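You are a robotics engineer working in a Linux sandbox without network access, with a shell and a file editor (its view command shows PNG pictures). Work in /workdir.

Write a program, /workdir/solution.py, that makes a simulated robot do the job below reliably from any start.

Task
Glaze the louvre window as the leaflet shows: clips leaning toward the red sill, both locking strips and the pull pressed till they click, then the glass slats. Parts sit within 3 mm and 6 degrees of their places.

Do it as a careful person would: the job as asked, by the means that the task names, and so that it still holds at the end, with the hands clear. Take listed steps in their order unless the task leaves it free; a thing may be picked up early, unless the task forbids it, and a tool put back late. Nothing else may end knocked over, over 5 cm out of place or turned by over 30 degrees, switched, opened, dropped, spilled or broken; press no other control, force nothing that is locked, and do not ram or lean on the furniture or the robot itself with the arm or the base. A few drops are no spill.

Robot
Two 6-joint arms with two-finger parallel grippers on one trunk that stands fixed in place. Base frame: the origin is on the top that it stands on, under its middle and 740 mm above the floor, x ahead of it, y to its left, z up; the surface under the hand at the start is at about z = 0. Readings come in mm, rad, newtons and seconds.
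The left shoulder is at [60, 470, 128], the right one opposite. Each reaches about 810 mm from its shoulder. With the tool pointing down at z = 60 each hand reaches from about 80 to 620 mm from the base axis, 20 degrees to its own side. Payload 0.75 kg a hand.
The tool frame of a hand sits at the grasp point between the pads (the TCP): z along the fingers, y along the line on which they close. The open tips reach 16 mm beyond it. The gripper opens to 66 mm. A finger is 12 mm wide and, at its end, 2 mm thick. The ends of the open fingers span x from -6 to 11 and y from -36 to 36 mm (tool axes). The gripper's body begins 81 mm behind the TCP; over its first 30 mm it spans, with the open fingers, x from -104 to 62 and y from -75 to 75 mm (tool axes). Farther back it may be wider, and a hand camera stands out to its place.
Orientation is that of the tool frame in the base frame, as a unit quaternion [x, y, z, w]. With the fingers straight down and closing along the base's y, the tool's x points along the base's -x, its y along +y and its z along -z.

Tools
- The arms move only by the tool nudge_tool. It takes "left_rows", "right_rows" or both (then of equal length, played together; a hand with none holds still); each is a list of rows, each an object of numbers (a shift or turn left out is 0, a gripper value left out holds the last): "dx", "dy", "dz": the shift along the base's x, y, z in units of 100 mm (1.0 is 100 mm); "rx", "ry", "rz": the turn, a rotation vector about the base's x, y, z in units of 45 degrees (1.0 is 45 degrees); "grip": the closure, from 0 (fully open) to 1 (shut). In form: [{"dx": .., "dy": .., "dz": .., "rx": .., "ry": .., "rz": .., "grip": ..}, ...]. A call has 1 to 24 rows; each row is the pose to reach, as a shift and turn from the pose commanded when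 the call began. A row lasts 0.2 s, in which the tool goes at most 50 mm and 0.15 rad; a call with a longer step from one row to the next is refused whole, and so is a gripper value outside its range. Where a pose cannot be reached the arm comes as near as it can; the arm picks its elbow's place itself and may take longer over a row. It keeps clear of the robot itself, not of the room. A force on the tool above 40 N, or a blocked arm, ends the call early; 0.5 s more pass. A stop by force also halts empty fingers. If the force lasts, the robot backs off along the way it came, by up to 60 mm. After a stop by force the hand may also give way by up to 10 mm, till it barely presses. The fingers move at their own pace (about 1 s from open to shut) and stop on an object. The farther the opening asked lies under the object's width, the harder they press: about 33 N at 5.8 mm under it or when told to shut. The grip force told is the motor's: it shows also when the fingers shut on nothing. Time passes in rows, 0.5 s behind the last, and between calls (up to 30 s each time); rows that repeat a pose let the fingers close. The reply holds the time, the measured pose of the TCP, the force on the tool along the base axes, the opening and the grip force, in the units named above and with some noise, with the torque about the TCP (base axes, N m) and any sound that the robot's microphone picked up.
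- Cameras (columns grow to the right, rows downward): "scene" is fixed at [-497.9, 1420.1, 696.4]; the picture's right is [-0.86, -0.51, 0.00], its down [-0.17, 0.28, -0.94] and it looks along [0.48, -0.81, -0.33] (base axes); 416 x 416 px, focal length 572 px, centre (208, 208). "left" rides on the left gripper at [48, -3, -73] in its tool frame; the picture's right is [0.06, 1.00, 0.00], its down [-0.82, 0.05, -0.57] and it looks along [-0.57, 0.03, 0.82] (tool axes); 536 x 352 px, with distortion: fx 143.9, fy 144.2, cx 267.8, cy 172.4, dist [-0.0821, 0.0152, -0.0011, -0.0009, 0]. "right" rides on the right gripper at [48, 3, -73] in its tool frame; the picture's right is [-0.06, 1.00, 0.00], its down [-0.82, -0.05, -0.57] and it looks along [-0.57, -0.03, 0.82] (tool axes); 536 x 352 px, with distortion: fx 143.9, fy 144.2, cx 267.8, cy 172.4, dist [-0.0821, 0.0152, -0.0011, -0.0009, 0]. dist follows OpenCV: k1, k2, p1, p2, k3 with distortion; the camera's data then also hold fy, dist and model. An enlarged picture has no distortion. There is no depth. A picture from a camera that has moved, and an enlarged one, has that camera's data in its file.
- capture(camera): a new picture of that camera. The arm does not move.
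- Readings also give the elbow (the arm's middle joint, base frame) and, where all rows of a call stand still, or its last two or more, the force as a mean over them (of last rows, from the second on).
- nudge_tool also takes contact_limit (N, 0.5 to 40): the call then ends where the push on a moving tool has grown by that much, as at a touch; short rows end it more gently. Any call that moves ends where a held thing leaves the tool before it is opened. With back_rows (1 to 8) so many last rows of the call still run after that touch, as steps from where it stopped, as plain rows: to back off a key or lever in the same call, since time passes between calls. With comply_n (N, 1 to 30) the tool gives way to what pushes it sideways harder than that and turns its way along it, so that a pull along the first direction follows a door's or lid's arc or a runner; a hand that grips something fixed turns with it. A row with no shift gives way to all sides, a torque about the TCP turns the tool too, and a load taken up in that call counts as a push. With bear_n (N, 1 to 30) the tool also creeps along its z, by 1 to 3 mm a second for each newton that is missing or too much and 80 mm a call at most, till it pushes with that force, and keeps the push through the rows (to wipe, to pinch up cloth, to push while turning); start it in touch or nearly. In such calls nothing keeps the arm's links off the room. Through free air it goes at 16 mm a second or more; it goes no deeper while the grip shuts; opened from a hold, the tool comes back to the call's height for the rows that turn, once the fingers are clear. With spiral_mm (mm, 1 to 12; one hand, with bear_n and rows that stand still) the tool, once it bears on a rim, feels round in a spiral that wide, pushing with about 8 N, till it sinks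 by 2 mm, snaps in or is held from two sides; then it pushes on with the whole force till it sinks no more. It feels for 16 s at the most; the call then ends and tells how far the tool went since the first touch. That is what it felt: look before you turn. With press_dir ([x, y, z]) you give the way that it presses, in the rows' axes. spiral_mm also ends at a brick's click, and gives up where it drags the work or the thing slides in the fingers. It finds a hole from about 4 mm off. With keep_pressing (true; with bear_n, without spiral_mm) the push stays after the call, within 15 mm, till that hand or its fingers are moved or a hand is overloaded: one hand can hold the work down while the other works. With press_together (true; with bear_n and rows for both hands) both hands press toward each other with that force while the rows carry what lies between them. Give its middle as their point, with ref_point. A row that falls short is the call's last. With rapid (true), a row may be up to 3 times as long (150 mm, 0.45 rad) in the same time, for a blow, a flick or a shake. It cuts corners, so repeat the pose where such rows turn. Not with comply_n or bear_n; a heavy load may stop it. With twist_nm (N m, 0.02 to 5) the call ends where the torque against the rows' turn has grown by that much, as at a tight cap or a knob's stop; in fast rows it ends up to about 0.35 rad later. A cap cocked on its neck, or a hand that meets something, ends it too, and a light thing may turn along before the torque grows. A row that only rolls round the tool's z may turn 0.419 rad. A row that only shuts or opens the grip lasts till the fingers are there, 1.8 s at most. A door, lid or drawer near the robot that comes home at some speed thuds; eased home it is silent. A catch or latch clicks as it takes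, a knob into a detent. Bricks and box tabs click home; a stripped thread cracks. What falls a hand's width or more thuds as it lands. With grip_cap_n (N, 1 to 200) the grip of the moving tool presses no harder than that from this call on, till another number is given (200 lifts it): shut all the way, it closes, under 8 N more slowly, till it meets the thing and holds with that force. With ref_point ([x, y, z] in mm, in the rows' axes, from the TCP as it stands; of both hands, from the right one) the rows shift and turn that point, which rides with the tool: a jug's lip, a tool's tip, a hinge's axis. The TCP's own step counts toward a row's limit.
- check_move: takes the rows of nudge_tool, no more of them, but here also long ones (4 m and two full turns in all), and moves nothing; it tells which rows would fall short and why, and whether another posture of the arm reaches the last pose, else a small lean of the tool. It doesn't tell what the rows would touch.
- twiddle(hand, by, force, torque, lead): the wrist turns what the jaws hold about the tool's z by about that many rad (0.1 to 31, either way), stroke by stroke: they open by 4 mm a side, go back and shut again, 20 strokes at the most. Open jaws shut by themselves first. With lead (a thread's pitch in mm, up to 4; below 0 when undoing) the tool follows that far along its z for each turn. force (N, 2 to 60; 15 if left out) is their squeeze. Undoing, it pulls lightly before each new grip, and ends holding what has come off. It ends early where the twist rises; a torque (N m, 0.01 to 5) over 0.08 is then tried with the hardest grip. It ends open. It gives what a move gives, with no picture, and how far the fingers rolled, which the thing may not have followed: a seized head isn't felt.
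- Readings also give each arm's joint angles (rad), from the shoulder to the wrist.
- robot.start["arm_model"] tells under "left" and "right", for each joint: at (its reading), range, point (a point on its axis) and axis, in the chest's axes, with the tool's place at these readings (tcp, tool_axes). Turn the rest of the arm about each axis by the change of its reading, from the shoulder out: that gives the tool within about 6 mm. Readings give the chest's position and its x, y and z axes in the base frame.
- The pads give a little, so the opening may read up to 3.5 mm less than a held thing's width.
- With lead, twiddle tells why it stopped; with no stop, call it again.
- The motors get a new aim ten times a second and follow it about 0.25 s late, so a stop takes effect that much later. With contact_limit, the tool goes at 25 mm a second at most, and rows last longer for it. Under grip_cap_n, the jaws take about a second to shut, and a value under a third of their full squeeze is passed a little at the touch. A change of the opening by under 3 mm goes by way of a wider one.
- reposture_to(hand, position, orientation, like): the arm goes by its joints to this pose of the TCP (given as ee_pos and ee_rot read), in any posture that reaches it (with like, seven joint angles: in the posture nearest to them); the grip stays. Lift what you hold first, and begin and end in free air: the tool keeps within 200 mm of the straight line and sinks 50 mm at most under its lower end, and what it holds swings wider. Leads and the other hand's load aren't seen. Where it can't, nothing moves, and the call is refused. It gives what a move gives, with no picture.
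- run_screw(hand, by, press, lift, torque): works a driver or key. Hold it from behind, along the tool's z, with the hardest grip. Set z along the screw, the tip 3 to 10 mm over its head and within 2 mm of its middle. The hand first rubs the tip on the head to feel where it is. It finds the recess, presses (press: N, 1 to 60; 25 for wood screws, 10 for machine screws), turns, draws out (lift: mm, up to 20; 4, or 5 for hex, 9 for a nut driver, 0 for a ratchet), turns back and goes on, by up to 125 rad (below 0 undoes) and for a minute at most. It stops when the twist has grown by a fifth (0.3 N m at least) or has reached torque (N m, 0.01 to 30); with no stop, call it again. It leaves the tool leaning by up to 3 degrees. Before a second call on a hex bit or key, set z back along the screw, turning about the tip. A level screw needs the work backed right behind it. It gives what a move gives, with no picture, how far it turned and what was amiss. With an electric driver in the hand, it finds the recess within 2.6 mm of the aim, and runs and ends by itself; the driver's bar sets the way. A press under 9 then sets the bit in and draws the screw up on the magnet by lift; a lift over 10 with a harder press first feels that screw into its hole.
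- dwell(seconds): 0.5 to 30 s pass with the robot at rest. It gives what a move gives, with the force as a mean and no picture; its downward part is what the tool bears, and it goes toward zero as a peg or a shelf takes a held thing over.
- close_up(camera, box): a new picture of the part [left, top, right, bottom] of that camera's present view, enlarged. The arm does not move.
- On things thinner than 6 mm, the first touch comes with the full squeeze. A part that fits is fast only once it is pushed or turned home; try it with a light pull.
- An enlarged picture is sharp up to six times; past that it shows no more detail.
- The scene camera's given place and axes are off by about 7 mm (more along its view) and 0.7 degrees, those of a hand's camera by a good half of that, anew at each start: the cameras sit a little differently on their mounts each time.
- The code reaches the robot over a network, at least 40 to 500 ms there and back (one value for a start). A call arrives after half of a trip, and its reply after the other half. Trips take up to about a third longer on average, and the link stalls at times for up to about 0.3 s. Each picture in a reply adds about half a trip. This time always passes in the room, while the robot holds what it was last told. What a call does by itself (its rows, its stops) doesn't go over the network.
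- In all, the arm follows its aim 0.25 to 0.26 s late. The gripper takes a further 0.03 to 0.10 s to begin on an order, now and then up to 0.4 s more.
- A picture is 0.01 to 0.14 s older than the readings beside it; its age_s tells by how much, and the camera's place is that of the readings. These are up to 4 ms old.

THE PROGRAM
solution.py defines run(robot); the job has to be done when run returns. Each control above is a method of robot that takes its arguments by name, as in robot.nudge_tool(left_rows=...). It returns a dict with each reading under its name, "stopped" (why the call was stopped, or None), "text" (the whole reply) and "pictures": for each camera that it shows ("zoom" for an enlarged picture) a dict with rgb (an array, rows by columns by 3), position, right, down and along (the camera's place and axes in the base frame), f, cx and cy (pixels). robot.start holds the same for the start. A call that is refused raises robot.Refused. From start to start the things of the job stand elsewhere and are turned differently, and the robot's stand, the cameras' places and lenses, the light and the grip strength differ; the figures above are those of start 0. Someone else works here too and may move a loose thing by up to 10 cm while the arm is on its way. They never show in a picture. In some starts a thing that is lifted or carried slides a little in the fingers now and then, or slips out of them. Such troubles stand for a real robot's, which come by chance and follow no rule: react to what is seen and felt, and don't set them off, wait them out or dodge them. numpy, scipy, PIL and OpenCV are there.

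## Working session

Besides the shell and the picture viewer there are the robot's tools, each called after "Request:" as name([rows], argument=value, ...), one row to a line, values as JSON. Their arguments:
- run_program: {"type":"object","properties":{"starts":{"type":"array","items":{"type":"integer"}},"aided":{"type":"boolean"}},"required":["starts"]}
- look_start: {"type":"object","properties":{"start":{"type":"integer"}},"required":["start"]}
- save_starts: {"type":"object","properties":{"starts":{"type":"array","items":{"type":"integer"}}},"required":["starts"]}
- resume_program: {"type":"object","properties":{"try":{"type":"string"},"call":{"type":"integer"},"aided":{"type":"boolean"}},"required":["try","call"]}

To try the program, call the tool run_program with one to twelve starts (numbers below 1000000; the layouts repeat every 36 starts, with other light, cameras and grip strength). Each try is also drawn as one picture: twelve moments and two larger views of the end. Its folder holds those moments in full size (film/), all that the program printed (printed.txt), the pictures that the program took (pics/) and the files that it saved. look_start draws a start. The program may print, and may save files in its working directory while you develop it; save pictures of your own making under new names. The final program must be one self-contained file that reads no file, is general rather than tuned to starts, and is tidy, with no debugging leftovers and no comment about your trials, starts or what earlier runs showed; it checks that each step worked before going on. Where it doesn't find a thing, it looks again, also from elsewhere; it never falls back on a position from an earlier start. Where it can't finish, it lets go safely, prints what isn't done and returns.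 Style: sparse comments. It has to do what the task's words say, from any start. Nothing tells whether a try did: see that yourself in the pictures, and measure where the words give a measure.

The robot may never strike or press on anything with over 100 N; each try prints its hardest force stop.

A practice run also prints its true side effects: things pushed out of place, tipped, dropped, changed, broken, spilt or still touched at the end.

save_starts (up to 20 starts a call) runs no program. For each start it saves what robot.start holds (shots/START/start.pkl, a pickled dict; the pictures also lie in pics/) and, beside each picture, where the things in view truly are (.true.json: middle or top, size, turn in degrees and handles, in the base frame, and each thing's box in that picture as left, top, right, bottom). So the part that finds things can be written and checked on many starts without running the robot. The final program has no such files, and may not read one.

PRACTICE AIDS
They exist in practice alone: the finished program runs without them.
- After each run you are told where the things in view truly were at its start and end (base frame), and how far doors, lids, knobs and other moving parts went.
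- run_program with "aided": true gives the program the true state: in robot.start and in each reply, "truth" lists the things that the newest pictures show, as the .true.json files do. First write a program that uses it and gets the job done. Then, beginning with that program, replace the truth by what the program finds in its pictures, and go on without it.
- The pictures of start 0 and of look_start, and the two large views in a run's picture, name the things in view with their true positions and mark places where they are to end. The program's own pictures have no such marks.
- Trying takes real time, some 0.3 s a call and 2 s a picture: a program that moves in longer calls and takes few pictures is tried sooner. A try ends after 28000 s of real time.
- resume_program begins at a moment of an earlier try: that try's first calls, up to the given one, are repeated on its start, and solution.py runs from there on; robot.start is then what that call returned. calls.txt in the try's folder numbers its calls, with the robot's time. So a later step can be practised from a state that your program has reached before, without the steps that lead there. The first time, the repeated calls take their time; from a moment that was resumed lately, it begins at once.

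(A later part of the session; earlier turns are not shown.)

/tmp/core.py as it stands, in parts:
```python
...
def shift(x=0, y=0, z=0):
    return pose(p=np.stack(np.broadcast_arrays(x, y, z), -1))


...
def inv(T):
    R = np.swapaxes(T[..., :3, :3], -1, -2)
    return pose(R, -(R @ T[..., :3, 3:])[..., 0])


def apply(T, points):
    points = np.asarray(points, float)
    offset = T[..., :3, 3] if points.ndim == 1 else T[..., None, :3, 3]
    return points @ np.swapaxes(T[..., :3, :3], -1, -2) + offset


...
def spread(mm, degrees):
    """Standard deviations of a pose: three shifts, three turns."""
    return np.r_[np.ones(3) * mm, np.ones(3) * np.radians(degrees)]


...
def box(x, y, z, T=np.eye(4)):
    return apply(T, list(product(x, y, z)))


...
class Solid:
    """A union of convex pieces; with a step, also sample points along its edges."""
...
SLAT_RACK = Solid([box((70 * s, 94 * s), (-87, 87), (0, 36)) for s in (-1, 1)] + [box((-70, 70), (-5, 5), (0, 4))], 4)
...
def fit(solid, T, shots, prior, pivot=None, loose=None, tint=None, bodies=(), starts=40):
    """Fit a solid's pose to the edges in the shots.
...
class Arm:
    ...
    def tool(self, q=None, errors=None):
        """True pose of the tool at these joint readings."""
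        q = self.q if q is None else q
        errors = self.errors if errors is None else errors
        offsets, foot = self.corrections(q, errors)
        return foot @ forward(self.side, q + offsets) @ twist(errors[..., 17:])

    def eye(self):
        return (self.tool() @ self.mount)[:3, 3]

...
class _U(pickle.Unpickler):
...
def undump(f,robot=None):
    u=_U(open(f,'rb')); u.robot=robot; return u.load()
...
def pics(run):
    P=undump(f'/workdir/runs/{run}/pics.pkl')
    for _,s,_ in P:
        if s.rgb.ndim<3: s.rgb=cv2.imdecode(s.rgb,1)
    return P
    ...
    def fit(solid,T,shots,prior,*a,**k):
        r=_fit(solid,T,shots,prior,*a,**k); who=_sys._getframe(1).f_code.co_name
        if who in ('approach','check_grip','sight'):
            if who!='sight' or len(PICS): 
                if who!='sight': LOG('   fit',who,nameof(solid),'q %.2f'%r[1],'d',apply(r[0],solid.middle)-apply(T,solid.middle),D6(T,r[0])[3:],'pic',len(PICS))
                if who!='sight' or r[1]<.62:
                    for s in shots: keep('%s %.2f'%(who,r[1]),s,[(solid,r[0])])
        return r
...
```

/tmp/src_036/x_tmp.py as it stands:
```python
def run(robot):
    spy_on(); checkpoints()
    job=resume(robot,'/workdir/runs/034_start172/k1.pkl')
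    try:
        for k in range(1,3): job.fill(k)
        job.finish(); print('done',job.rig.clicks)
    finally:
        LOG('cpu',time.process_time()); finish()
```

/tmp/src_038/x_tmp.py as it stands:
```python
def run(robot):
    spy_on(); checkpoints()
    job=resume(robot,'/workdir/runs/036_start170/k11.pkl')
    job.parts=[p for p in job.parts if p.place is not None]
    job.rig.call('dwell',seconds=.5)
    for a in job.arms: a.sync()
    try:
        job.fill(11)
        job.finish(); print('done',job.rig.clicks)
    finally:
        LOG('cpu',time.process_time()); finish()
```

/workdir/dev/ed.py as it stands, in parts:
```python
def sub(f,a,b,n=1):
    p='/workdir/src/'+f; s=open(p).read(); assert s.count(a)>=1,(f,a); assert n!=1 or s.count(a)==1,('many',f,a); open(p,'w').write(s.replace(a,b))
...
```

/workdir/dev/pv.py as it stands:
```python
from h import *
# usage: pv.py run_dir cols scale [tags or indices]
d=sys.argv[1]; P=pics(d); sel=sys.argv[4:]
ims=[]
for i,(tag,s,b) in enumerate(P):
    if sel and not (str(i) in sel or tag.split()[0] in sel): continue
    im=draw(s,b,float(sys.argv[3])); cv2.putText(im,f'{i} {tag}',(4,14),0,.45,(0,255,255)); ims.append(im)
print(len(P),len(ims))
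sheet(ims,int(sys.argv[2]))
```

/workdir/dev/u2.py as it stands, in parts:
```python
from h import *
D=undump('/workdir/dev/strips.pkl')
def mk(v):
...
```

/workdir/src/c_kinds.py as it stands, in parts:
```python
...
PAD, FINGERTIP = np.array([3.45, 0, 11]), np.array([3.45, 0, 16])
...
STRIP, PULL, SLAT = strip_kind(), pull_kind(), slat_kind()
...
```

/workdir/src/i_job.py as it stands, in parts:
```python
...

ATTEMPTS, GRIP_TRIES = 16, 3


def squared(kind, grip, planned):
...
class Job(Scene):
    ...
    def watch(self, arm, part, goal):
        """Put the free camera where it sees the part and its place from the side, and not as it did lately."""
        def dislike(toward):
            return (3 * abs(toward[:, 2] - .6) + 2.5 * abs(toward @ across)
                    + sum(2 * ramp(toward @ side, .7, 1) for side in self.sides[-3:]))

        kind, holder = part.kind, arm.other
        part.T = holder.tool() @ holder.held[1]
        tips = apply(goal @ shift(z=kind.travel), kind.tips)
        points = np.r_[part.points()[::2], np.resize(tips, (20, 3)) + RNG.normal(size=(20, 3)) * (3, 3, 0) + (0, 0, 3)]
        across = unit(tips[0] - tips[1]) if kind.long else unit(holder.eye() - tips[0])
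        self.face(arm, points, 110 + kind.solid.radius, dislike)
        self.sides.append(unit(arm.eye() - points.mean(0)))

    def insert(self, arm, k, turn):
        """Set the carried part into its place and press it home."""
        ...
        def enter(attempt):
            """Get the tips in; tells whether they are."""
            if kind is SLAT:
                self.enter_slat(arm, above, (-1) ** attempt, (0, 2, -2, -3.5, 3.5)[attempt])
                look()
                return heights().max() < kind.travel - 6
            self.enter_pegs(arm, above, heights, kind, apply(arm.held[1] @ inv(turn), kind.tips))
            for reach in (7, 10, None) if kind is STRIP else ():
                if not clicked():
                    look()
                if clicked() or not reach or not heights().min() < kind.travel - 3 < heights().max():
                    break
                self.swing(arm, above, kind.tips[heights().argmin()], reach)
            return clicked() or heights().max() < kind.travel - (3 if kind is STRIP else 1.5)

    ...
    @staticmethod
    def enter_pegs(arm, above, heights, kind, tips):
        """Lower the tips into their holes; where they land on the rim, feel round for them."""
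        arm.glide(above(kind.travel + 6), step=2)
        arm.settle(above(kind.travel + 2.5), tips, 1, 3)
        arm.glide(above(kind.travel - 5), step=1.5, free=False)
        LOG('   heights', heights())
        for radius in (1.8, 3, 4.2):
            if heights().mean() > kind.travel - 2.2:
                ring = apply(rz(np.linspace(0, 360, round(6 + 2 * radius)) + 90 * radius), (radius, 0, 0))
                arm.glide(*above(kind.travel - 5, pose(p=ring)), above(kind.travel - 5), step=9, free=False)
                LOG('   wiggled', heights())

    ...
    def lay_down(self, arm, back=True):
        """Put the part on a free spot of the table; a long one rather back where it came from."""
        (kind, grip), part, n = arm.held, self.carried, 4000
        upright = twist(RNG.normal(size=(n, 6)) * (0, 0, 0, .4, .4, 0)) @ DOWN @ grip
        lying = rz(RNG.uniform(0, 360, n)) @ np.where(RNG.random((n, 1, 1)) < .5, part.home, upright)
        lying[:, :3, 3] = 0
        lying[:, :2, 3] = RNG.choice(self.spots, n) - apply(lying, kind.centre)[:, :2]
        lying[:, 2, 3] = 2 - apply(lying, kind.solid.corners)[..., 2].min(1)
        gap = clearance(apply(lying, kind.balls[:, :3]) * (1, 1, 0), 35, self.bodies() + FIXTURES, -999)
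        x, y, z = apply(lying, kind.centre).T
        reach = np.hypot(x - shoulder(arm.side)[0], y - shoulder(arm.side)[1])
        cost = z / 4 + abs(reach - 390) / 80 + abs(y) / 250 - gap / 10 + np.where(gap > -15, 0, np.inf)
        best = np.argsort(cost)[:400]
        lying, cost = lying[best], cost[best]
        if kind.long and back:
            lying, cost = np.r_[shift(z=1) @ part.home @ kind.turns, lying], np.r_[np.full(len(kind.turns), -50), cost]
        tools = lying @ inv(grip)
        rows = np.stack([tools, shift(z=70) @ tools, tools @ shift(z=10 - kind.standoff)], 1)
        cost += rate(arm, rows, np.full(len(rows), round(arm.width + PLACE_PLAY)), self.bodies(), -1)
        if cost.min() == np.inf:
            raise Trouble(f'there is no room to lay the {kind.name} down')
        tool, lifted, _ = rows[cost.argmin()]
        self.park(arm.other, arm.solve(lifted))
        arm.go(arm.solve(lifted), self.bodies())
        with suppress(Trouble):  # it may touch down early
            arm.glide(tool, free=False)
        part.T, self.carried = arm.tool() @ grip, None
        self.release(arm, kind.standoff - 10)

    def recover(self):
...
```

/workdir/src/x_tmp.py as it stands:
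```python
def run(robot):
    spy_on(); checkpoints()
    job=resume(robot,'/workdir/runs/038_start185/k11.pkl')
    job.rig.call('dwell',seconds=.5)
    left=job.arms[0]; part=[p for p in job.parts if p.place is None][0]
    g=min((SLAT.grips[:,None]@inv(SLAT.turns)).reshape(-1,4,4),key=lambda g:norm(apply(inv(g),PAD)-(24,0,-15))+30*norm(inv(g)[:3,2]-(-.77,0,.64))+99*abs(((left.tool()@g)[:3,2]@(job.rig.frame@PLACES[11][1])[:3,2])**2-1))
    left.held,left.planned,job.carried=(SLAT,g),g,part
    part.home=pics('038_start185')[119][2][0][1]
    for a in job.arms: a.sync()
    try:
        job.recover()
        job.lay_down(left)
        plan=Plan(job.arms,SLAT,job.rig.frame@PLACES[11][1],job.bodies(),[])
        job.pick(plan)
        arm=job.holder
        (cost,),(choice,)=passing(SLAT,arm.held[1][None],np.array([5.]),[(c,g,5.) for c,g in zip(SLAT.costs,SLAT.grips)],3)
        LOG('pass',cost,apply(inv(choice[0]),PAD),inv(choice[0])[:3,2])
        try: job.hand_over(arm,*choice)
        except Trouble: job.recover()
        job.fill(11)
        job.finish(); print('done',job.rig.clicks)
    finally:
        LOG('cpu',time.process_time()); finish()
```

View /workdir/runs/040_start185/film.png

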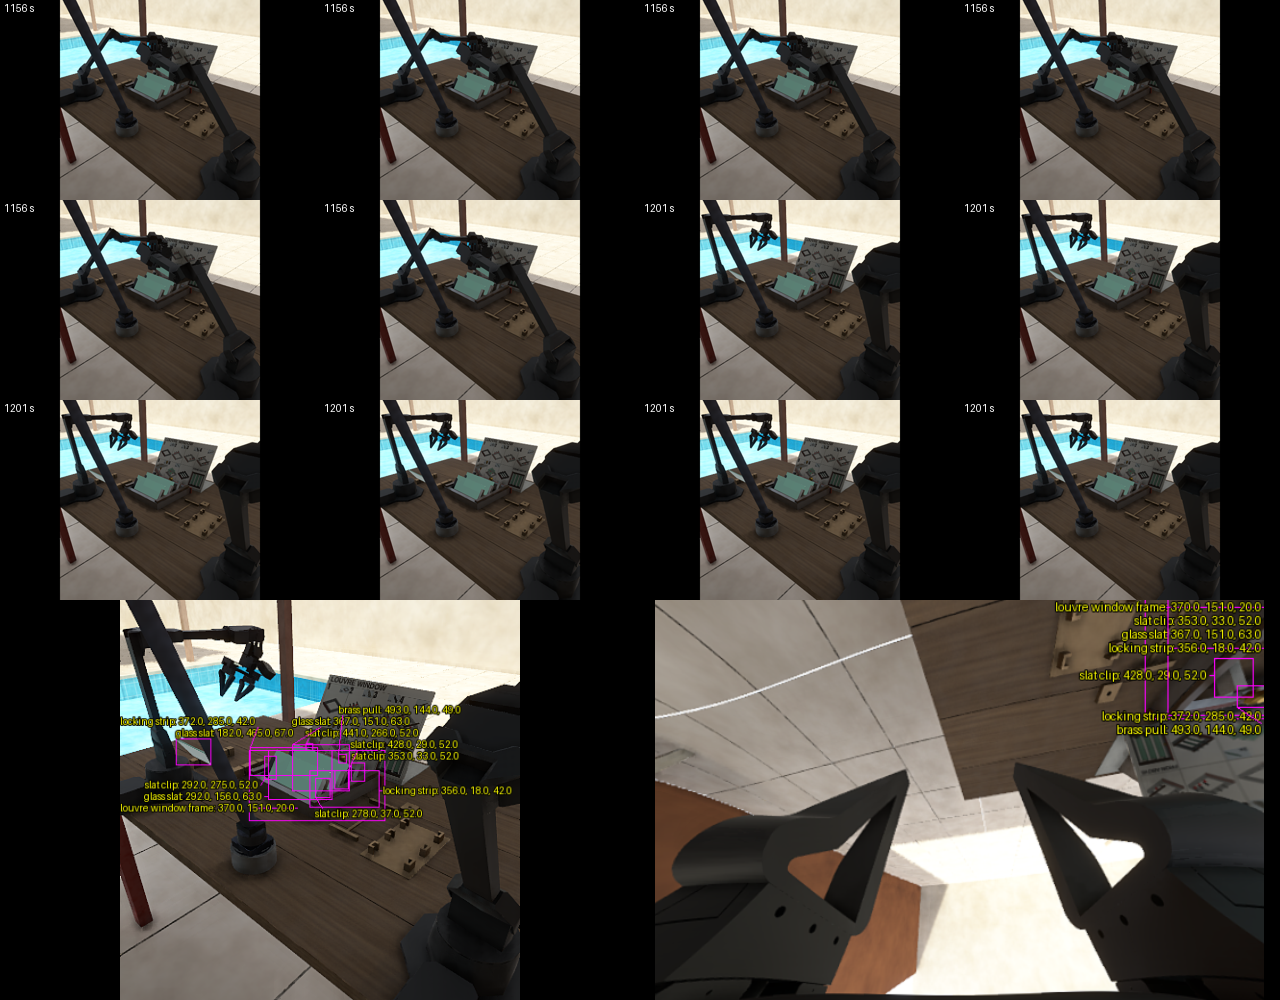

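```bash
cd /workdir; cat src/dz_find.py; sed -n 1,200p src/b_shapes.py
```

```text
# ---------------------------------------------------------------- finding things

CLEAR_FIT, GOOD_FIT, FAIR_FIT = .7, .62, .5
LOW_THINGS = (TRAY, STRIP_RACK, PULL_RACK, SLAT_RACK)
COLOURS = {WHITE: 'grey', BLACK: 'grey', STRIP: 'strip', PULL: 'pull', SLAT: 'slat'}
REACH = 700  # farthest x at which a part is looked for
OVER = shift(z=12) @ ry(180)  # turns a strip over


def tall(bodies):
    return [body for body in bodies if body[0] not in LOW_THINGS]


def best_shots(shots, solid, T, bodies, count):
    """The shots that show most of a solid from nearest by."""
    points, scores = apply(T, solid.at[::1 + len(solid.at) // 60]), []
    for shot in shots:
        eye, seen = shot.camera[:3, 3], lookup(shot.free(), shot.project(points))
        for other, at in tall(bodies) + STANDS + [shot.other_hand()]:
            seen *= ~other.hides(apply(inv(at), points), apply(inv(at), eye))
        scores.append(seen.mean() ** 2 * unit(eye - points.mean(0))[2] / norm(eye - points.mean(0)))
    return [shots[k] for k in np.argsort(scores)[::-1][:count] if scores[k] >= .2 * max(scores)]


def spot_leaflet(shots, bodies):
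    def band(z):
        def pattern(x, y):
            y = y - .577 * (z - 8)
            inside = (abs(x) < 200) & (abs(y - 25) < 20)
            return (share(inside) - .5 * share((abs(abs(x) - 240) < 20) & (abs(y - 25) < 20))
                    - (z < 20) * share((abs(x) < 200) & (abs(y + 20) < 15)))
        return chart.of('paper', z), pattern

    chart = Chart(shots, 6, bodies)
    score, T = chart.match([band(8), band(120)], 290, np.arange(-165, -14, 3))
    views = best_shots(shots, BOARD, T, bodies, 5)
    return score, fit(BOARD, T, views, spread((8, 8, .1), (.1, .1, 2)), T, spread(1.5, .3), 'paper', bodies)[0]


def spot_holder(solid, shots, bodies):
    """Score and pose of the tray or of a rack."""
    chart = Chart(shots, 3, bodies)
    allowed = chart.table(20) * ~np.any([chart.within(other.radius * .8, T[:, 3]) for other, T in bodies
                                         if other in LOW_THINGS + (FRAME,)], 0)
    score, T = chart.spot(chart.of('tan', 4 if solid is TRAY else solid.high[2]), solid, allowed)
    doubt = spread((3, 3, .1), (.1, .1, 250 / solid.radius))
    return score, fit(solid, T, best_shots(shots, solid, T, bodies, 3), doubt, T, spread(1.5, .3), bodies=bodies)[0]


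def spot_part(kind, shots, bodies, near):
    """Score and rough pose of the likeliest part of this kind that the bodies do not account for."""
    chart = Chart(shots, 3, tall(bodies), kind is not SLAT)
    allowed = chart.table(12 + kind.solid.radius / 4) * (chart.xy[..., 0] < REACH)
    if near is not None:
        allowed = allowed * chart.within(220, near)
    if kind is STRIP:
        score, T = chart.spot(chart.of('strip', 21), kind.solid, allowed)
        return score, T @ shift(z=9)
    if kind is SLAT:
        score, T = chart.spot(np.min([chart.of('slat', z) for z in (45, 68, 90)], 0), kind.solid, allowed, 24)
        if score > .45:  # it stands on edge
            return score, T @ shift(z=51)
    height = 50 if kind is SLAT else 14
    image = chart.of(COLOURS[kind], height) * allowed
    if kind in (WHITE, BLACK):
        pale = cv2.GaussianBlur(chart.of('white', 14), (0, 0), 4) / (cv2.GaussianBlur(image, (0, 0), 4) + 1e-3)
        image = image * ((pale > .3) == (kind is WHITE))
    scores = cv2.GaussianBlur(np.float32(image), (0, 0), kind.solid.radius / 3 / chart.cell)
    return scores.max(), shift(*chart.xy.reshape(-1, 2)[scores.argmax()], height - 1) @ shift(*-kind.centre)


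def cover_search(kind, shots, rough, bodies, normal=None):
    """Some poses near a rough one in which the part's silhouette covers its colour, each with its score.

    With a normal (in the part's axes), it only slides and turns in that plane.
    """
    maps, alike = [], [body for body in tall(bodies) if kind is not SLAT or body[0] is SLAT.solid]
    for shot in shots:
        image = 2 * shot.tint(COLOURS[kind]) - 1
        others = shot.silhouette(alike, 1) | shot.robot()
        maps.append(np.where(others, np.minimum(image, 0) / 2, image) * shot.free())
    middle, size = shift(*kind.centre), 4 if kind.long else 1

    def cover(T, blur):
        total = 0
        for shot, image in zip(shots, maps):
            view = np.float32(inv(shot.camera) @ T)
            k = (unit(apply(inv(view @ middle), np.zeros(3))) @ kind.views.T).argmax(-1)
            sigma = blur * shot.f / max(np.median(view[..., 2, 3]), 50)
            found = lookup(cv2.GaussianBlur(image, (0, 0), sigma), shot.pixels(apply(view, kind.patches[k])))
            total = total + found.mean(-1) * kind.areas[k]
        return total / len(shots)

    def moved(T, shifts, turns):
        if normal is not None:
            shifts, turns = shifts - shifts @ np.outer(normal, normal), turns @ np.outer(normal, normal)
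        return T @ middle @ twist(np.concatenate([shifts, turns], -1)) @ inv(middle)

    T = moved(rough, RNG.normal(size=(4000, 3)) * 4 * size, Rotation.from_quat(RNG.normal(size=(4000, 4))).as_rotvec())
    T = T[np.argsort(-cover(T, 3 * size))[:60]]
    for scale in np.geomspace(1, .15, 8 + 4 * size):
        steps = RNG.normal(size=(len(T), 16, 6)) * spread(4 * size, 9) * scale * RNG.random((len(T), 16, 1))
        steps[:, 0] = 0
        tries = moved(T[:, None], steps[..., :3], steps[..., 3:])
        scores = cover(tries, .5 + 2 * scale * size)
        T, scores = tries[np.arange(len(T)), scores.argmax(1)], scores.max(1)
    chosen = []
    for k in np.argsort(-scores):
        if len(chosen) < 5 and scores[k] > scores.max() - .25 and all(kind.apart(T[k], other) > 9 * size for other, _ in chosen):
            chosen.append((T[k], scores[k]))
    return chosen


def upside_down(T, shots, bodies):
    """Whether a strip at T shows its pegs on the face that should be plain, or none where they should be."""
    grid, wrong = np.mgrid[-5:6, -8:9, :1].reshape(3, -1).T, []
    for shot, side, y in product(shots, (-1, 1), (-PEG_Y, PEG_Y)):
        patch, eye = apply(T, grid + (0, y, 6 + 6 * side)), shot.camera[:3, 3]
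        uv = shot.project(patch)
        hidden = any(solid.hides(apply(inv(at), patch), apply(inv(at), eye)).any() for solid, at in bodies + [shot.other_hand()])
        if side * unit(eye - patch.mean(0)) @ T[:3, 2] > .4 and lookup(shot.free(), uv).min() > .99 and not hidden:
            wrong.append((np.log(lookup(shot.smooth(), uv).mean(1) + 10).std() > .06) == (side > 0))
    return len(wrong) > 1 and np.mean(wrong) > .7


def seek(kind, shots, rough, bodies):
    """Pose of a part that lies about here, in whatever way, and the quality of the fit."""
    doubt, core = kind.doubt(2, 4), [kind.centre]
    if kind is SLAT:
        T, quality, _ = fit(kind.solid, rough, shots, spread((6, 3, 2), (1.5, .7, 2)), loose=spread(1.2, .25), bodies=bodies)
        if quality > CLEAR_FIT:
            return T, quality
        guesses, doubt = [(T, .5)] + cover_search(kind, shots, rough, bodies), spread((6, 4, 4), (5, 2.5, 2.5))
    elif kind is STRIP:
        level = shift(*rough[:2, 3]) @ spin(2, np.arctan2(-rough[0, 1], rough[1, 1]))
        guesses = [(level @ shift(z=z) @ ry(roll) @ shift(z=-6), bonus)
                   for z, roll, bonus in ((20, 0, .04), (14, 0, .04), (6, 180, 0), (10, 90, -.06), (10, -90, -.06),
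                                          (11, 45, -.06), (11, -45, -.06))] + [(rough, 0)]
        doubt, core = spread((2.5, 6, 2), (2, 1.5, 1.5)), [(0, y, 6) for y in range(-132, 133, 22)]
    else:
        guesses = cover_search(kind, shots, rough, bodies)
    results = []
    for slide in (0, 18, -18, 36, -36, 54, -54) if kind.long else (0,):
        for guess, bonus in guesses:
            guess = guess @ shift(*slide * unit(kind.tips[-1] - kind.tips[0]))
            T, quality, _ = fit(kind.solid, guess, shots, doubt, loose=spread(1.2, .25), bodies=bodies)
            sunk = max(0, -apply(T, kind.solid.corners)[:, 2].min() - 3)
            quality *= clearance(apply(T, core), 0, tall(bodies)) > -1
            results.append((quality + bonus / 2 - .02 * sunk, T, quality))
        _, T, quality = max(results, key=lambda result: result[0])
        if not .25 < quality < GOOD_FIT + .08:
            break
        guesses = [(T, 0)] if slide == 0 else guesses
    return T @ OVER if kind is STRIP and upside_down(T, shots, bodies) else T, quality


def find_part(kind, shots, bodies, near=None):
    """Pose of one more part of this kind, or None."""
    best, tried = (.45, None), []
    for _ in range(4):
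        score, rough = spot_part(kind, shots, bodies + tried, near)
        if score < .15:
            break
        T, quality = seek(kind, best_shots(shots, kind.solid, rough, bodies, 3), rough, bodies)
        LOG('   find', kind.name, '%.2f %.2f' % (score, quality), apply(T, kind.solid.middle).round())
        best = max(best, (quality, T), key=lambda found: found[0])
        if quality > GOOD_FIT:
            break
        tried.append((Solid([box(*zip(kind.solid.low - 8, kind.solid.high + 8))]), rough))
    return best[1]


# ---------------------------------------------------------------- shapes

def box(x, y, z, T=np.eye(4)):
    return apply(T, list(product(x, y, z)))


def lathe(profile, sides=20):
    """Convex body of revolution about z from (radius, height) pairs."""
    a = np.arange(sides) * 2 * np.pi / sides
    return np.concatenate([np.c_[r * np.cos(a), r * np.sin(a), np.full(sides, z)] for r, z in profile])


class Solid:
    """A union of convex pieces; with a step, also sample points along its edges."""

    def __init__(self, pieces, step=None, marks=()):
        self.pieces = [np.asarray(p, float) for p in pieces]
        hulls = [ConvexHull(p) for p in self.pieces]
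        faces = [np.unique(h.equations.round(4), axis=0) for h in hulls]
        self.planes = np.array([np.resize(f, (max(map(len, faces)), 4)) for f in faces])
        self.corners = np.concatenate(self.pieces)
        self.low, self.high = self.corners.min(0), self.corners.max(0)
        self.middle, self.radius = (self.low + self.high) / 2, norm(self.high - self.low) / 2
        if step:
            edges = [(*h.points[np.intersect1d(h.simplices[i], h.simplices[j])], *h.equations[[i, j], :3])
                     for h in hulls for i, row in enumerate(h.neighbors) for j in row
                     if i < j and h.equations[i, :3] @ h.equations[j, :3] < .999]
            samples = self.sample(edges, step)
            at, _, one, two = samples
            dot = (one * two).sum(1, keepdims=True)
            probes = (one + two, one * 1.5 - two * (.5 + dot), two * 1.5 - one * (.5 + dot))
            samples = samples[:, np.all([self.distance(at + .1 * unit(p)) > 0 for p in probes], 0)]
            self.sharp = (samples[2] * samples[3]).sum(1) < .8
            if len(marks):
                samples = np.concatenate([samples, self.sample(marks, step / 3)], 1)
                self.sharp = np.r_[self.sharp, np.ones(samples.shape[1] - len(self.sharp), bool)]
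            self.at, self.tangent, *self.normals = samples

    @staticmethod
    def sample(edges, step):
        rows = []
        for a, b, one, two in edges:
            n = max(1, round(norm(b - a) / step))
            rows += [(a + (b - a) * (k + .5) / n, unit(b - a), one, two) for k in range(n)]
        return np.swapaxes(np.array(rows, float), 0, 1)

    def heights(self, points):
        flat = self.planes.reshape(-1, 4)
        return (flat[:, :3] @ points.T + flat[:, 3:]).reshape(self.planes.shape[:2] + (len(points),))

    def distance(self, points):
        return self.heights(points).max(1).min(0)

    def hides(self, points, eye):
        """Which points are hidden from the eye."""
        ray = eye - points
        t = np.clip(((self.middle - points) * ray).sum(1) / (ray * ray).sum(1), 0, 1)
        near = norm(points + t[:, None] * ray - self.middle, axis=1) < self.radius
        a, b = self.heights(points[near]), self.heights(eye[None])
        t = a / (a - b + 1e-12)
        enter, leave = np.where(a > 0, t, 0).max(1), np.where(b > 0, t, 1).min(1)
        near[near] = ((enter < leave) & ~((a > 0) & (b > 0)).any(1)).any(0)
        return near


def joined(bodies):
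    """One solid made of several (solid, pose) pairs, without the edges at which they meet."""
    whole, samples, sharp = Solid([apply(T, piece) for solid, T in bodies for piece in solid.pieces]), [], []
    for solid, T in bodies:
        at, keep = apply(T, solid.at), np.ones(len(solid.at), bool)
        for other, place in bodies:
            keep &= (place is T) | (other.distance(apply(inv(place), at)) > 1.2)
        samples.append(np.r_[[at], np.array([solid.tangent, *solid.normals]) @ T[:3, :3].T][:, keep])
        sharp.append(solid.sharp[keep])
    whole.at, whole.tangent, *whole.normals = np.concatenate(samples, 1)
    whole.sharp = np.concatenate(sharp)
    return whole


def outline(points, z):
    up = np.array([0, 0, 1.])
    points = [np.array([*p, z], float) for p in points]
    return [(a, b, up, up) for a, b in zip(points, points[1:])]


FRAME_TOP = 40
SLOT_Y = (-54, 21, 96)
STRIP_X, STRIP_Y, PEG_Y = 134.4, 6, 120
PULL_HOLE = (0, -123.4)


def make_frame():
    pieces = [box((-156, 156), (-146, -134), (0, 40)), box((-120, 120), (-134, -112), (0, 40)),
              box((-120, 120), (124, 146), (0, 40))]
    circle = np.c_[np.cos(np.arange(13) * np.pi / 6), np.sin(np.arange(13) * np.pi / 6)]
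    slot = np.array([(120, -3.2), (126, -3.2), (126, -7.15), (134.3, -7.15), (134.3, 7.15), (126, 7.15),
                     (126, 3.2), (120, 3.2)])
    marks = outline(4.1 * circle + PULL_HOLE, FRAME_TOP)
    for s in (-1, 1):
        pieces.append(box((120 * s, 147.7 * s), (-134, 146), (0, 40)))
        inward = np.array([-s, 0, 0.])
        for y in SLOT_Y:
            lines = outline(slot * (s, 1) + (0, y), FRAME_TOP)
            marks += lines[:2] + lines[5:] if (s, y) == (1, SLOT_Y[1]) else lines  # one slot shows only its neck
            marks += [(*box([120 * s], [y + side], (22, 40)), inward, inward) for side in (-3.2, 3.2)]
        for y in (-PEG_Y, PEG_Y):
            marks += outline(3.2 * circle + (s * STRIP_X, STRIP_Y + y), FRAME_TOP)
    return Solid(pieces, 4, marks)


def make_clip(s):
    """Origin: foot of the channel, on the back of its web; s = 1 has the groove toward +x."""
    lean = rx(30)
    pieces = [box((0, 2.6), (-7, 7), (0, 64), lean), box((0, 15), (-7, 7), (0, 4), lean),
              box((-5.7, 1.8), (-11, -5), (-2, 18)),
              np.r_[box((-13.8, -5.7), (-14.95, -1.05), (-2.7, 18)), box((-12.6, -6.9), (-13.7, -2.3), (-4,))]]
    for side in (-1, 1):
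        pieces.append(np.r_[box((0, 15), (3 * side, 7 * side), (0, 64), lean),
                            box((0, 15), (5.8 * side, 7 * side), (72,), lean)])
    return Solid([p * (s, 1, 1) for p in pieces], 1.5)


FRAME = make_frame()
FRAME_FACE = Solid([p * (1, 1, .01) + (0, 0, .99 * FRAME_TOP) for p in FRAME.pieces[1:]], 4)
TRAY = Solid([box((-100, 100), (-65, 65), (0, 4))]
             + [box((x - 13, x + 13), (39 * s, 55 * s), (4, 24)) for x in (-70, 0, 70) for s in (-1, 1)], 4)
STRIP_RACK = Solid([box((85 * s, 95 * s), (-45, 45), (0, 14)) for s in (-1, 1)] + [box((-85, 85), (-5, 5), (0, 4))], 3)
PULL_RACK = Solid([box((-20, 20), (-20, 20), (0, 12))], 3)
SLAT_RACK = Solid([box((70 * s, 94 * s), (-87, 87), (0, 36)) for s in (-1, 1)] + [box((-70, 70), (-5, 5), (0, 4))], 4)
BOARD = Solid([box((-210, 210), (0, 4), (0, 297), shift(z=8) @ rx(-30))], 6)
LEAFLET = Solid([np.r_[BOARD.corners, box((-210, 210), (0, 194), (0,))]])


@lru_cache
def hand_solid(width):
    """What the hand hides from a camera, in the tool's frame."""
    finger = [(x, y, z) for x, z, ys in ((-2, 16.5, (-.2, 2)), (9, 16.5, (-.2, 2)), (20, -33, (4, 21)),
                                         (23, -53, (5, 24)), (-27, -53, (6, 24))) for y in ys]
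    knuckle = [(x, y, z) for y in (5.5, 26)
               for x, z in ((20, -34), (28, -44), (31, -50), (31, -57), (27, -62), (-27, -62), (-27, -50))]
    carriage = [(x, y, z) for x in (-22, 22) for y, z in ((7, -60), (28, -60), (7, -82), (44, -82))]
    pieces = [(np.array(p) + (0, width / 2, 0)) * (1, s, 1) for p in (finger, knuckle, carriage) for s in (-1, 1)]
    return Solid(pieces + [box((-32, 26), (-75, 75), (-150, -81)), box((-106, -32), (-23, 23), (-135, -90))])


def hand_balls(width):
    """Balls (x, y, z, radius) that fill the hand."""
    balls = []
    for z in (14, 9, 3, -5, -15, -28, -45, -65):
        back = 16 - z
        inner, outer = .094 * back, min(1.5 + .39 * back, 26)
        r = max(2, .6 * (outer - inner))
        for x in np.linspace(max(-1.5 - .355 * back, -26) + r, 8.4 + (.21 if z > -40 else .3) * back - r, 3):
            balls += [(x, s * (width + inner + outer) / 2, z, r) for s in (-1, 1)]
    balls += [(x, y, -99, 19) for x in (-14, 10) for y in (-58, -29, 0, 29, 58)]
    balls += [(-85, -10, -112, 26), (-85, 10, -112, 26), (-48, 0, -125, 22), (0, -24, -135, 34), (0, 24, -135, 34)]
    return np.array(balls + [(0, 0, -175, 36), (53, 0, -81, 20)])


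def clearance(centres, radii, bodies, floor=-2):
    """Least gap between each set of balls and the table or the given (solid, pose) pairs."""
    points = centres.reshape(-1, 3)
    radii = np.broadcast_to(radii, centres.shape[:-1]).ravel()
    gaps = points[:, 2] - radii - floor
    for solid, T in bodies:
        corners = apply(T, solid.corners)
        near = np.flatnonzero(points[:, 2] - radii < corners[:, 2].max() + 30)
        for k in (0, 1):
            at, reach = points[near, k], radii[near] + 30
            near = near[(at > corners[:, k].min() - reach) & (at < corners[:, k].max() + reach)]
        if len(near):
            gaps[near] = np.minimum(gaps[near], solid.distance(apply(inv(T), points[near])) - radii[near])
    return np.minimum(gaps.reshape(centres.shape[:-1]).min(-1), 30)


def ball_gap(a, ra, b, rb):
    squares = (a * a).sum(-1)[..., :, None] + (b * b).sum(-1)[..., None, :] - 2 * a @ np.swapaxes(b, -1, -2)
    return (np.sqrt(np.maximum(squares, 0)) - ra[:, None] - rb).min((-1, -2))


FOOT = Solid([lathe(((118, 0), (120, 90), (96, 150), (50, 185)), 16), box((-220, 0), (-70, 70), (0, 90))])
POLE = Solid([lathe(((55, 0), (55, 90)), 8), box((-150, 40), (-35, 35), (0, 900))])
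FIXTURES = [(FOOT, shift(60, 470)), (FOOT, shift(60, -470)), (POLE, shift())]
BASE = Solid([lathe(((108, 0), (108, 10)), 16), lathe(((78, 10), (78, 130)), 12), box((-220, 0), (-70, 70), (0, 80))])
STANDS = [(BASE, shift(60, 470)), (BASE, shift(60, -470)), (POLE, shift())]
SPHERE = lathe(((.5, -.87), (1, 0), (.5, .87)), 8)
```

```bash
cd /workdir; cat > /tmp/e.py <<'EOF'
import sys; sys.path.insert(0,'/workdir/dev')
from ed import *
f='src/i_job.py'
sub(f,"self.enter_pegs(arm, above, heights, kind, apply(arm.held[1] @ inv(turn), kind.tips))","self.feel_in(arm, above, heights, kind.travel, apply(arm.held[1] @ inv(turn), kind.tips))")
s=open(f).read()
a=s.index("    def enter_pegs("); b=s.index("    @staticmethod\n    def swing")
body=s[a:b].replace("enter_pegs(arm, above, heights, kind, tips)","feel_in(arm, above, heights, travel, tips)").replace("kind.travel","travel")
open(f,'w').write(s[:a]+body+s[b:])
sub(f,"""        with suppress(Trouble):  # it may touch down early
""","""        with suppress(Trouble):  # it may touch down early
            if kind is SLAT:
                self.feel_in(arm, lambda up, change=np.eye(4): shift(z=up) @ change @ tool,
                             lambda: arm.tool()[2, 3] - tool[2, 3], GROOVE_DEPTH, PAD)
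""")
sub(f,"ATTEMPTS, GRIP_TRIES = 16, 3\n","ATTEMPTS, GRIP_TRIES = 16, 3\nGROOVE_DEPTH = 29  # of the slats' rack\n")
EOF
cat dev/ed.py; python3 /tmp/e.py; grep -n "feel_in" -A12 src/i_job.py | sed -n 14,40p; grep -E "seek slat" runs/038_*/log.txt | head -30
```

```text
def sub(f,a,b,n=1):
    p='/workdir/src/'+f; s=open(p).read(); assert s.count(a)>=1,(f,a); assert n!=1 or s.count(a)==1,('many',f,a); open(p,'w').write(s.replace(a,b))
def between(f,a,b,new):
    p='/workdir/src/'+f; s=open(p).read(); i=s.index(a); j=s.index(b,i) if b else len(s); open(p,'w').write(s[:i]+new+s[j:])
runs/038_start176/log.txt:   seek slat 0.86 [378.  463.   53.7] tilt 0 low 8.3 pic 102
runs/038_start176/log.txt:   seek slat 0.69 [318.3 462.1  52.4] tilt 180 low 7.0 pic 113
runs/038_start176/log.txt:   seek slat 0.82 [259.2 462.4  53.7] tilt 0 low 8.5 pic 123
runs/038_start177/log.txt:   seek slat 0.93 [311.3 318.1  52.7] tilt 0 low 7.5 pic 98
runs/038_start177/log.txt:   seek slat 0.99 [371.8 318.9  52. ] tilt 0 low 6.7 pic 112
runs/038_start177/log.txt:   seek slat 0.91 [251.5 318.   52.9] tilt 0 low 7.7 pic 122
runs/038_start178/log.txt:   seek slat 0.78 [368.5 416.9  51.9] tilt 0 low 6.5 pic 105
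runs/038_start178/log.txt:   seek slat 0.80 [309.1 416.1  52.8] tilt 0 low 7.5 pic 115
runs/038_start178/log.txt:   seek slat 0.80 [248.3 415.8  53.5] tilt 0 low 8.2 pic 131
runs/038_start179/log.txt:   seek slat 0.89 [374.1 319.8  53.5] tilt 0 low 8.3 pic 105
runs/038_start179/log.txt:   seek slat 0.98 [314.4 317.3  52.9] tilt 0 low 7.7 pic 115
runs/038_start179/log.txt:   seek slat 0.95 [255.1 318.6  52.6] tilt 0 low 7.3 pic 125
runs/038_start181/log.txt:   seek slat 0.85 [328.3 462.2  52.7] tilt 0 low 7.5 pic 97
runs/038_start181/log.txt:   seek slat 0.97 [269.  462.5  51.6] tilt 0 low 6.5 pic 115
runs/038_start181/log.txt:   seek slat 0.97 [208.4 463.1  50.9] tilt 0 low 5.6 pic 130
runs/038_start184/log.txt:   seek slat 0.87 [370.3 463.2  53.9] tilt 0 low 8.5 pic 96
runs/038_start184/log.txt:   seek slat 0.77 [310.8 464.   53.8] tilt 0 low 8.7 pic 107
runs/038_start184/log.txt:   seek slat 0.81 [250.3 463.6  53.9] tilt 0 low 8.9 pic 117
runs/038_start185/log.txt:   seek slat 0.98 [326.8 464.5  52.4] tilt 0 low 7.3 pic 97
runs/038_start185/log.txt:   seek slat 0.68 [266.3 464.8  53.1] tilt 180 low 7.8 pic 107
runs/038_start185/log.txt:   seek slat 0.75 [207.  465.6  52.7] tilt 180 low 7.1 pic 117
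runs/038_start186/log.txt:   seek slat 0.83 [377.  467.2  53.1] tilt 0 low 8.1 pic 117
runs/038_start186/log.txt:   seek slat 0.87 [316.3 465.5  52.7] tilt 0 low 7.5 pic 132
runs/038_start186/log.txt:   seek slat 0.99 [257.5 466.2  53. ] tilt 0 low 7.8 pic 142
runs/038_start190/log.txt:   seek slat 0.99 [320.2 314.7  52.2] tilt 0 low 7.2 pic 92
runs/038_start190/log.txt:   seek slat 0.86 [380.6 314.3  52.8] tilt 0 low 7.6 pic 102
runs/038_start190/log.txt:   seek slat 0.99 [260.5 315.3  52.8] tilt 0 low 7.8 pic 112
runs/038_start208/log.txt:   seek slat 0.97 [378.5 413.9  53. ] tilt 0 low 7.8 pic 119
runs/038_start208/log.txt:   seek slat 0.99 [317.9 413.2  52.9] tilt 0 low 7.8 pic 130
runs/038_start208/log.txt:   seek slat 0.72 [257.3 414.2  53.7] tilt 0 low 8.3 pic 146Traceback (most recent call last):
  File "/tmp/e.py", line 4, in <module>
    sub(f,"self.enter_pegs(arm, above, heights, kind, apply(arm.held[1] @ inv(turn), kind.tips))","self.feel_in(arm, above, heights, kind.travel, apply(arm.held[1] @ inv(turn), kind.tips))")
    ~~~^^^^^^^^^^^^^^^^^^^^^^^^^^^^^^^^^^^^^^^^^^^^^^^^^^^^^^^^^^^^^^^^^^^^^^^^^^^^^^^^^^^^^^^^^^^^^^^^^^^^^^^^^^^^^^^^^^^^^^^^^^^^^^^^^^^^^^^^^^^^^^^^^^^^^^^^^^^^^^^^^^^^^^^^^^^^^^^^^^^^^^^
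  File "/workdir/dev/ed.py", line 2, in sub
    p='/workdir/src/'+f; s=open(p).read(); assert s.count(a)>=1,(f,a); assert n!=1 or s.count(a)==1,('many',f,a); open(p,'w').write(s.replace(a,b))
                           ~~~~^^^
FileNotFoundError: [Errno 2] No such file or directory: '/workdir/src/src/i_job.py'
```

```bash
cd /workdir; sed -i "s#^f='src/i_job.py'#f='i_job.py'; F='src/i_job.py'#; s#open(f)#open(F)#; s#open(f,'w')#open(F,'w')#" /tmp/e.py; python3 /tmp/e.py; grep -n "def feel_in" -A12 src/i_job.py; cp src/x_tmp.py src/x_slat.py; ./mk.sh x_slat.py
```

```text
289:    def feel_in(arm, above, heights, travel, tips):
290-        """Lower the tips into their holes; where they land on the rim, feel round for them."""
291-        arm.glide(above(travel + 6), step=2)
292-        arm.settle(above(travel + 2.5), tips, 1, 3)
293-        arm.glide(above(travel - 5), step=1.5, free=False)
294-        LOG('   heights', heights())
295-        for radius in (1.8, 3, 4.2):
296-            if heights().mean() > travel - 2.2:
297-                ring = apply(rz(np.linspace(0, 360, round(6 + 2 * radius)) + 90 * radius), (radius, 0, 0))
298-                arm.glide(*above(travel - 5, pose(p=ring)), above(travel - 5), step=9, free=False)
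299-                LOG('   wiggled', heights())
300-
301-    @staticmethod
2349 solution.py
```

Request:
resume_program(try="038_start185", call=526)

```text
start 185: the program crashed; ended at 1204 s after 22 calls; force stops 1, the hardest at 42 N; side effects: louvre glass1 is still touched; picture: runs/041_start185/film.png
truly, at the start (base frame, mm): louvre window frame middle [370.0, 151.0, 20.0], turned 87.0 degrees; slat clip middle [494.0, -189.0, 13.0], turned -6.0 degrees; slat clip middle [466.0, -242.0, 13.0], turned -155.0 degrees; slat clip middle [141.0, -245.0, 11.0], turned -38.0 degrees; slat clip middle [65.0, -322.0, 11.0], turned -87.0 degrees; slat clip middle [128.0, -128.0, 11.0], turned 33.0 degrees; slat clip middle [205.0, -253.0, 14.0], turned -50.0 degrees; glass slat middle [205.0, 465.0, 51.0], turned -90.0 degrees; glass slat middle [265.0, 465.0, 51.0], turned -90.0 degrees; glass slat middle [325.0, 465.0, 51.0], turned -90.0 degrees; locking strip middle [305.0, -58.0, 16.0], turned -90.0 degrees; locking strip middle [400.0, -108.0, 16.0], turned -88.0 degrees; brass pull middle [340.0, -356.0, 18.0], turned 57.0 degrees; leaflet middle [641.0, 159.0, 133.0], turned -89.0 degrees
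truly, at the end (base frame, mm): louvre window frame middle [370.0, 151.0, 20.0], turned 87.0 degrees; slat clip middle [353.0, 33.0, 52.0], turned 87.0 degrees; slat clip middle [278.0, 37.0, 52.0], turned 87.0 degrees; slat clip middle [428.0, 29.0, 52.0], turned 86.0 degrees; slat clip middle [292.0, 275.0, 52.0], turned 87.0 degrees; slat clip middle [441.0, 266.0, 52.0], turned 87.0 degrees; slat clip middle [367.0, 270.0, 52.0], turned 87.0 degrees; glass slat middle [182.0, 466.0, 66.0], turned -90.0 degrees; glass slat middle [367.0, 151.0, 63.0], turned -93.0 degrees; glass slat middle [292.0, 156.0, 63.0], turned -93.0 degrees; locking strip middle [356.0, 18.0, 42.0], turned -93.0 degrees; locking strip middle [372.0, 285.0, 42.0], turned -93.0 degrees; brass pull middle [493.0, 144.0, 49.0], turned 80.0 degrees
Traceback (most recent call last):
  File "solution.py", line 2340, in run
    job.pick(plan)
    ~~~~~~~~^^^^^^
  File "solution.py", line 2315, in g
    try: return f(s,*a,**k)
                ~^^^^^^^^^^
  File "solution.py", line 1909, in pick
    arm, grip, width, opening = choice or snatching(self.arms, part.kind, part.T, self.bodies(part), self.failed)
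                                          ~~~~~~~~~^^^^^^^^^^^^^^^^^^^^^^^^^^^^^^^^^^^^^^^^^^^^^^^^^^^^^^^^^^^^^^
  File "solution.py", line 1441, in snatching
    raise Trouble(f'no hand gets at the {kind.name}')
<run_path>.Trouble: no hand gets at the slat
```

```bash
cd /workdir; cat runs/041_start185/log.txt | cut -c1-220; grep -n "seek slat" -A12 runs/038_start185/log.txt | tail -14 | cut -c1-200; python3 dev/pv.py 041_start185 2 1
```

```text
> recover #500 t1161 cpu3
   examine 0.77 [ 6.97 -0.84 25.85  1.2   9.19 -0.23] pic 0
> lay_down #504 t1165 cpu4 left
   #508 l feel_in w4.5 z125.1 miss [0.3 0.5 0. ] [-0.   0.2 -0.2] F [-0.  1.  1.]
   #509 l settle w4.5 z121.5 miss [ 0.6  0.5 -0. ] [-0.   0.1 -0. ] F [-1.  1.  2.]
   #510 l feel_in w4.5 z113.8 miss [-0.8 -1.  -0.2] [-0.2  0.2  0.2] F [ 2. -1.  4.]
   heights 23.731956837387102
   #511 nudge_tool | stopped in row 6 (left hand): the force on the tool passed its limit at 42 N (the readings are from after the stop); the commanded pose is now the measured one | stopped in row 6 (left hand): the for
!!  the left arm stopped: stopped in row 6 (left hand): the force on the tool passed its limit at 42 N (the readings are from after the stop); the commanded pose is now the measured one
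   #515 l back_off w12.6 z136.6 miss [-0.3 -0.9 -0.2] [-0.1 -0.  -0.1] F [-1. -7. -1.]
> pick #515 t1196 cpu5
> locate #515 t1196 cpu5 ('slat', [208.0, 462.0, 75.0])
   seek slat 0.98 [182.4 466.7  66.4] tilt 145 low 27.3 pic 2
   plan inf
   snatch inf left [-0.  0.  3.] [-0.45 -0.63  0.63] 5 17
!!  no hand gets at the slat
cpu 6.684668046
--
544:   seek slat 0.75 [207.  465.6  52.7] tilt 180 low 7.1 pic 117
545-   plan 6.0 left [ 24.  -0. -11.] [-0.77  0.    0.64] 5 18
546-   #505 l approach w18.2 z114.9 miss [1.  0.1 0.3] [-0.3  0.1  0.1] F [ 5.  6. -1.]
547-   fit approach slat q 0.78 d [ 0.32 -0.64 -1.53] [-0.49 -0.01 -0.24] pic 119
548-   #507 l grasp w18.2 z77.3 miss [-0.5  0.7 -0. ] [-0.1  0.3 -0. ] F [-0.  1.  4.]
549-   #508 l settle w18.2 z71.7 miss [0.3 0.7 0.1] [ 0.1  0.  -0.1] F [ 2.  6. -1.]
550-   #509 l grasp w18.2 z61.1 miss [-0.8 -0.2 -1. ] [-0.1  0.3  0.2] F [1. 3. 2.]
551-   width 4.5 of 5.0
552-   #511 l back_off w4.5 z130.7 miss [0.2 0.5 0.2] [ 0.2 -0.  -0.2] F [-2. -0. -8.]
553-> bring #511 t1127 cpu77
554-   bring left [3.27]
555-> insert #511 t1127 cpu77 left 11
556-   sight left True 0.74 [ 0.3  -1.06  1.02 -0.07 -0.03 -0.03]
4 4
```

View /workdir/v/a.png

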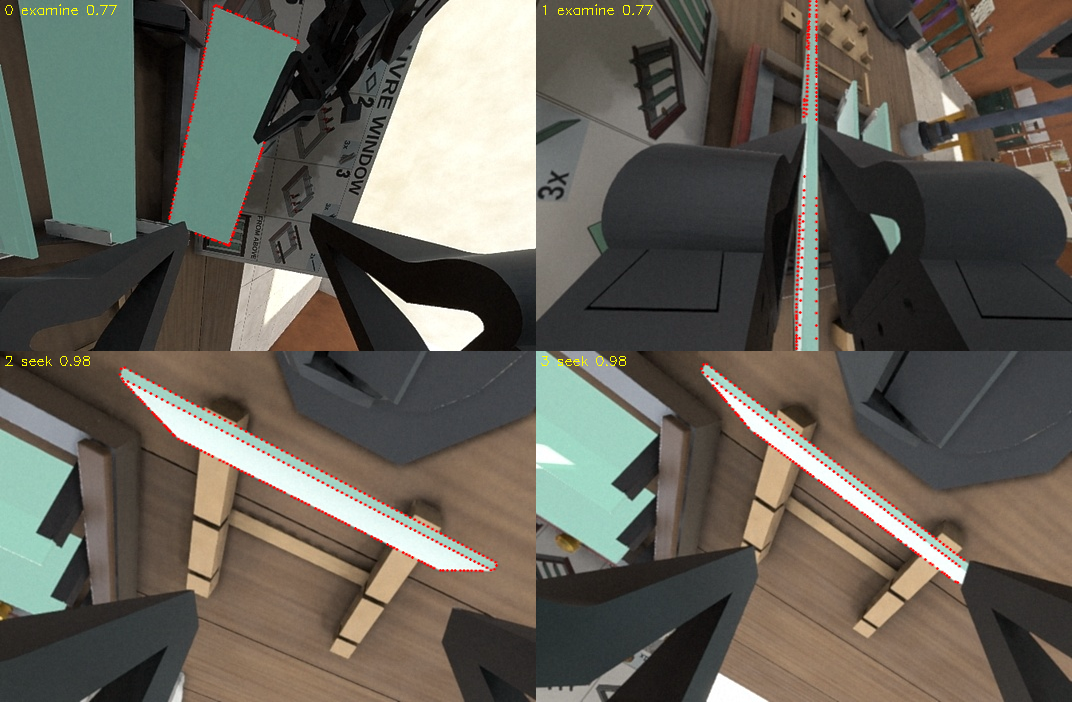

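```bash
cd /workdir; cat dev/h.py | head -40; cat dev/pv.py; cat > /tmp/r1.py <<'EOF'
import sys; sys.path.insert(0,'/workdir/dev')
from h import *
P=pics('041_start185'); shots=[P[2][1],P[3][1]]
job,_=undump('/workdir/runs/038_start185/k11.pkl')
T0=[T for s,T in job.furniture if s is SLAT_RACK][0]; print(T0)
for h in (24,27,30,33,36,39):
  S=Solid([box((70*s,94*s),(-87,87),(0,h)) for s in (-1,1)]+[box((-70,70),(-5,5),(0,4))],4)
  T,q,_=fit(S,T0,shots,spread((3,3,.1),(.1,.1,2)),T0,spread(1.2,.25),bodies=P[2][2])
  print(h,q,T[:3,3])
EOF
OMP_NUM_THREADS=1 python3 /tmp/r1.py
```

```text
import sys,glob,pickle,time,json
src=''.join(open(f).read() for f in sorted(glob.glob('/workdir/src/[a-w]*_*.py'))+['/workdir/src/x_dev.py'])
open('/tmp/core.py','w').write(src); sys.path.insert(0,'/tmp')
from core import *
import core
np.set_printoptions(precision=2,suppress=True,linewidth=190)
S12=[0,1,5,6,8,15,18,19,21,27,29,34]
def things(s):
    T={}
    for c in ['scene','left','right']:
        for t in json.load(open(f'/workdir/shots/{s}/pics/000_{c}.true.json'))['things']: T[(t['name'],tuple(t['centre']))]=t
    return list(T.values())
def load(s,run='012'):
    log,st,sp=pickle.load(open(f'/workdir/runs/{run}_start{s}/log.pkl','rb'))
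    class Rb: start=dict(st,pictures=sp)
    rig=Rig(Rb); shots=[]
    for n,r,aim,p in log:
        rig.reading=r
        for a in rig.arms: a.update()
        shots.append(rig.shot(rig.arms[n=='right'],p))
    return rig,shots
def draw(shot,bodies,sc=1,col=(0,0,255),occ=()):
    im=cv2.resize(np.uint8(shot.rgb)[...,::-1],None,fx=sc,fy=sc,interpolation=cv2.INTER_CUBIC)
    for solid,T in bodies:
        if not hasattr(solid,'at'): solid=Solid(solid.pieces,4)
        _,uv,_=edge_samples(solid,T,shot,shot.camera,list(occ),False)
        for u in uv: cv2.circle(im,tuple(np.int32(((u+.5)*sc-.5)*8).tolist()),6,col,-1,cv2.LINE_AA,3)
    return im
def sheet(ims,cols,f='/workdir/v/a.png',sc=1):
    H=max(i.shape[0] for i in ims);W=max(i.shape[1] for i in ims)
    M=np.zeros((H*((len(ims)+cols-1)//cols),W*cols,3),np.uint8)
    for k,i in enumerate(ims): M[k//cols*H:k//cols*H+i.shape[0],k%cols*W:k%cols*W+i.shape[1]]=i if i.ndim==3 else i[...,None]
    cv2.imwrite(f,cv2.resize(M,None,fx=sc,fy=sc,interpolation=cv2.INTER_AREA))
def yaw(T): return np.degrees(np.arctan2(T[1,0],T[0,0]))
class Fake(Shot):
    def __init__(s,v):
        rgb,f,centre,camera,name,q,mount,table=v
        class A: pass
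        s.arm=A(); s.arm.mount=mount; s.arm.table=table; s.arm.name=name
        s.rgb,s.f,s.centre,s.camera,s.q,s.width=rgb,f,centre,camera,q,66
from h import *
# usage: pv.py run_dir cols scale [tags or indices]
d=sys.argv[1]; P=pics(d); sel=sys.argv[4:]
ims=[]
for i,(tag,s,b) in enumerate(P):
    if sel and not (str(i) in sel or tag.split()[0] in sel): continue
    im=draw(s,b,float(sys.argv[3])); cv2.putText(im,f'{i} {tag}',(4,14),0,.45,(0,255,255)); ims.append(im)
print(len(P),len(ims))
sheet(ims,int(sys.argv[2]))
[[  0.01  -1.     0.   276.1 ]
 [  1.     0.01  -0.   461.83]
 [  0.     0.     1.    -0.01]
 [  0.     0.     0.     1.  ]]
24 0.4991243432574431 [278.93 467.34   0.02]
27 0.5602094240837696 [277.02 461.66   0.02]
30 0.5263157894736842 [279.01 461.97   0.  ]
33 0.5081669691470054 [281.47 462.59  -0.01]
36 0.5752961082910322 [277.31 464.35   0.03]
39 0.590443686006826 [280.29 464.09   0.  ]
```

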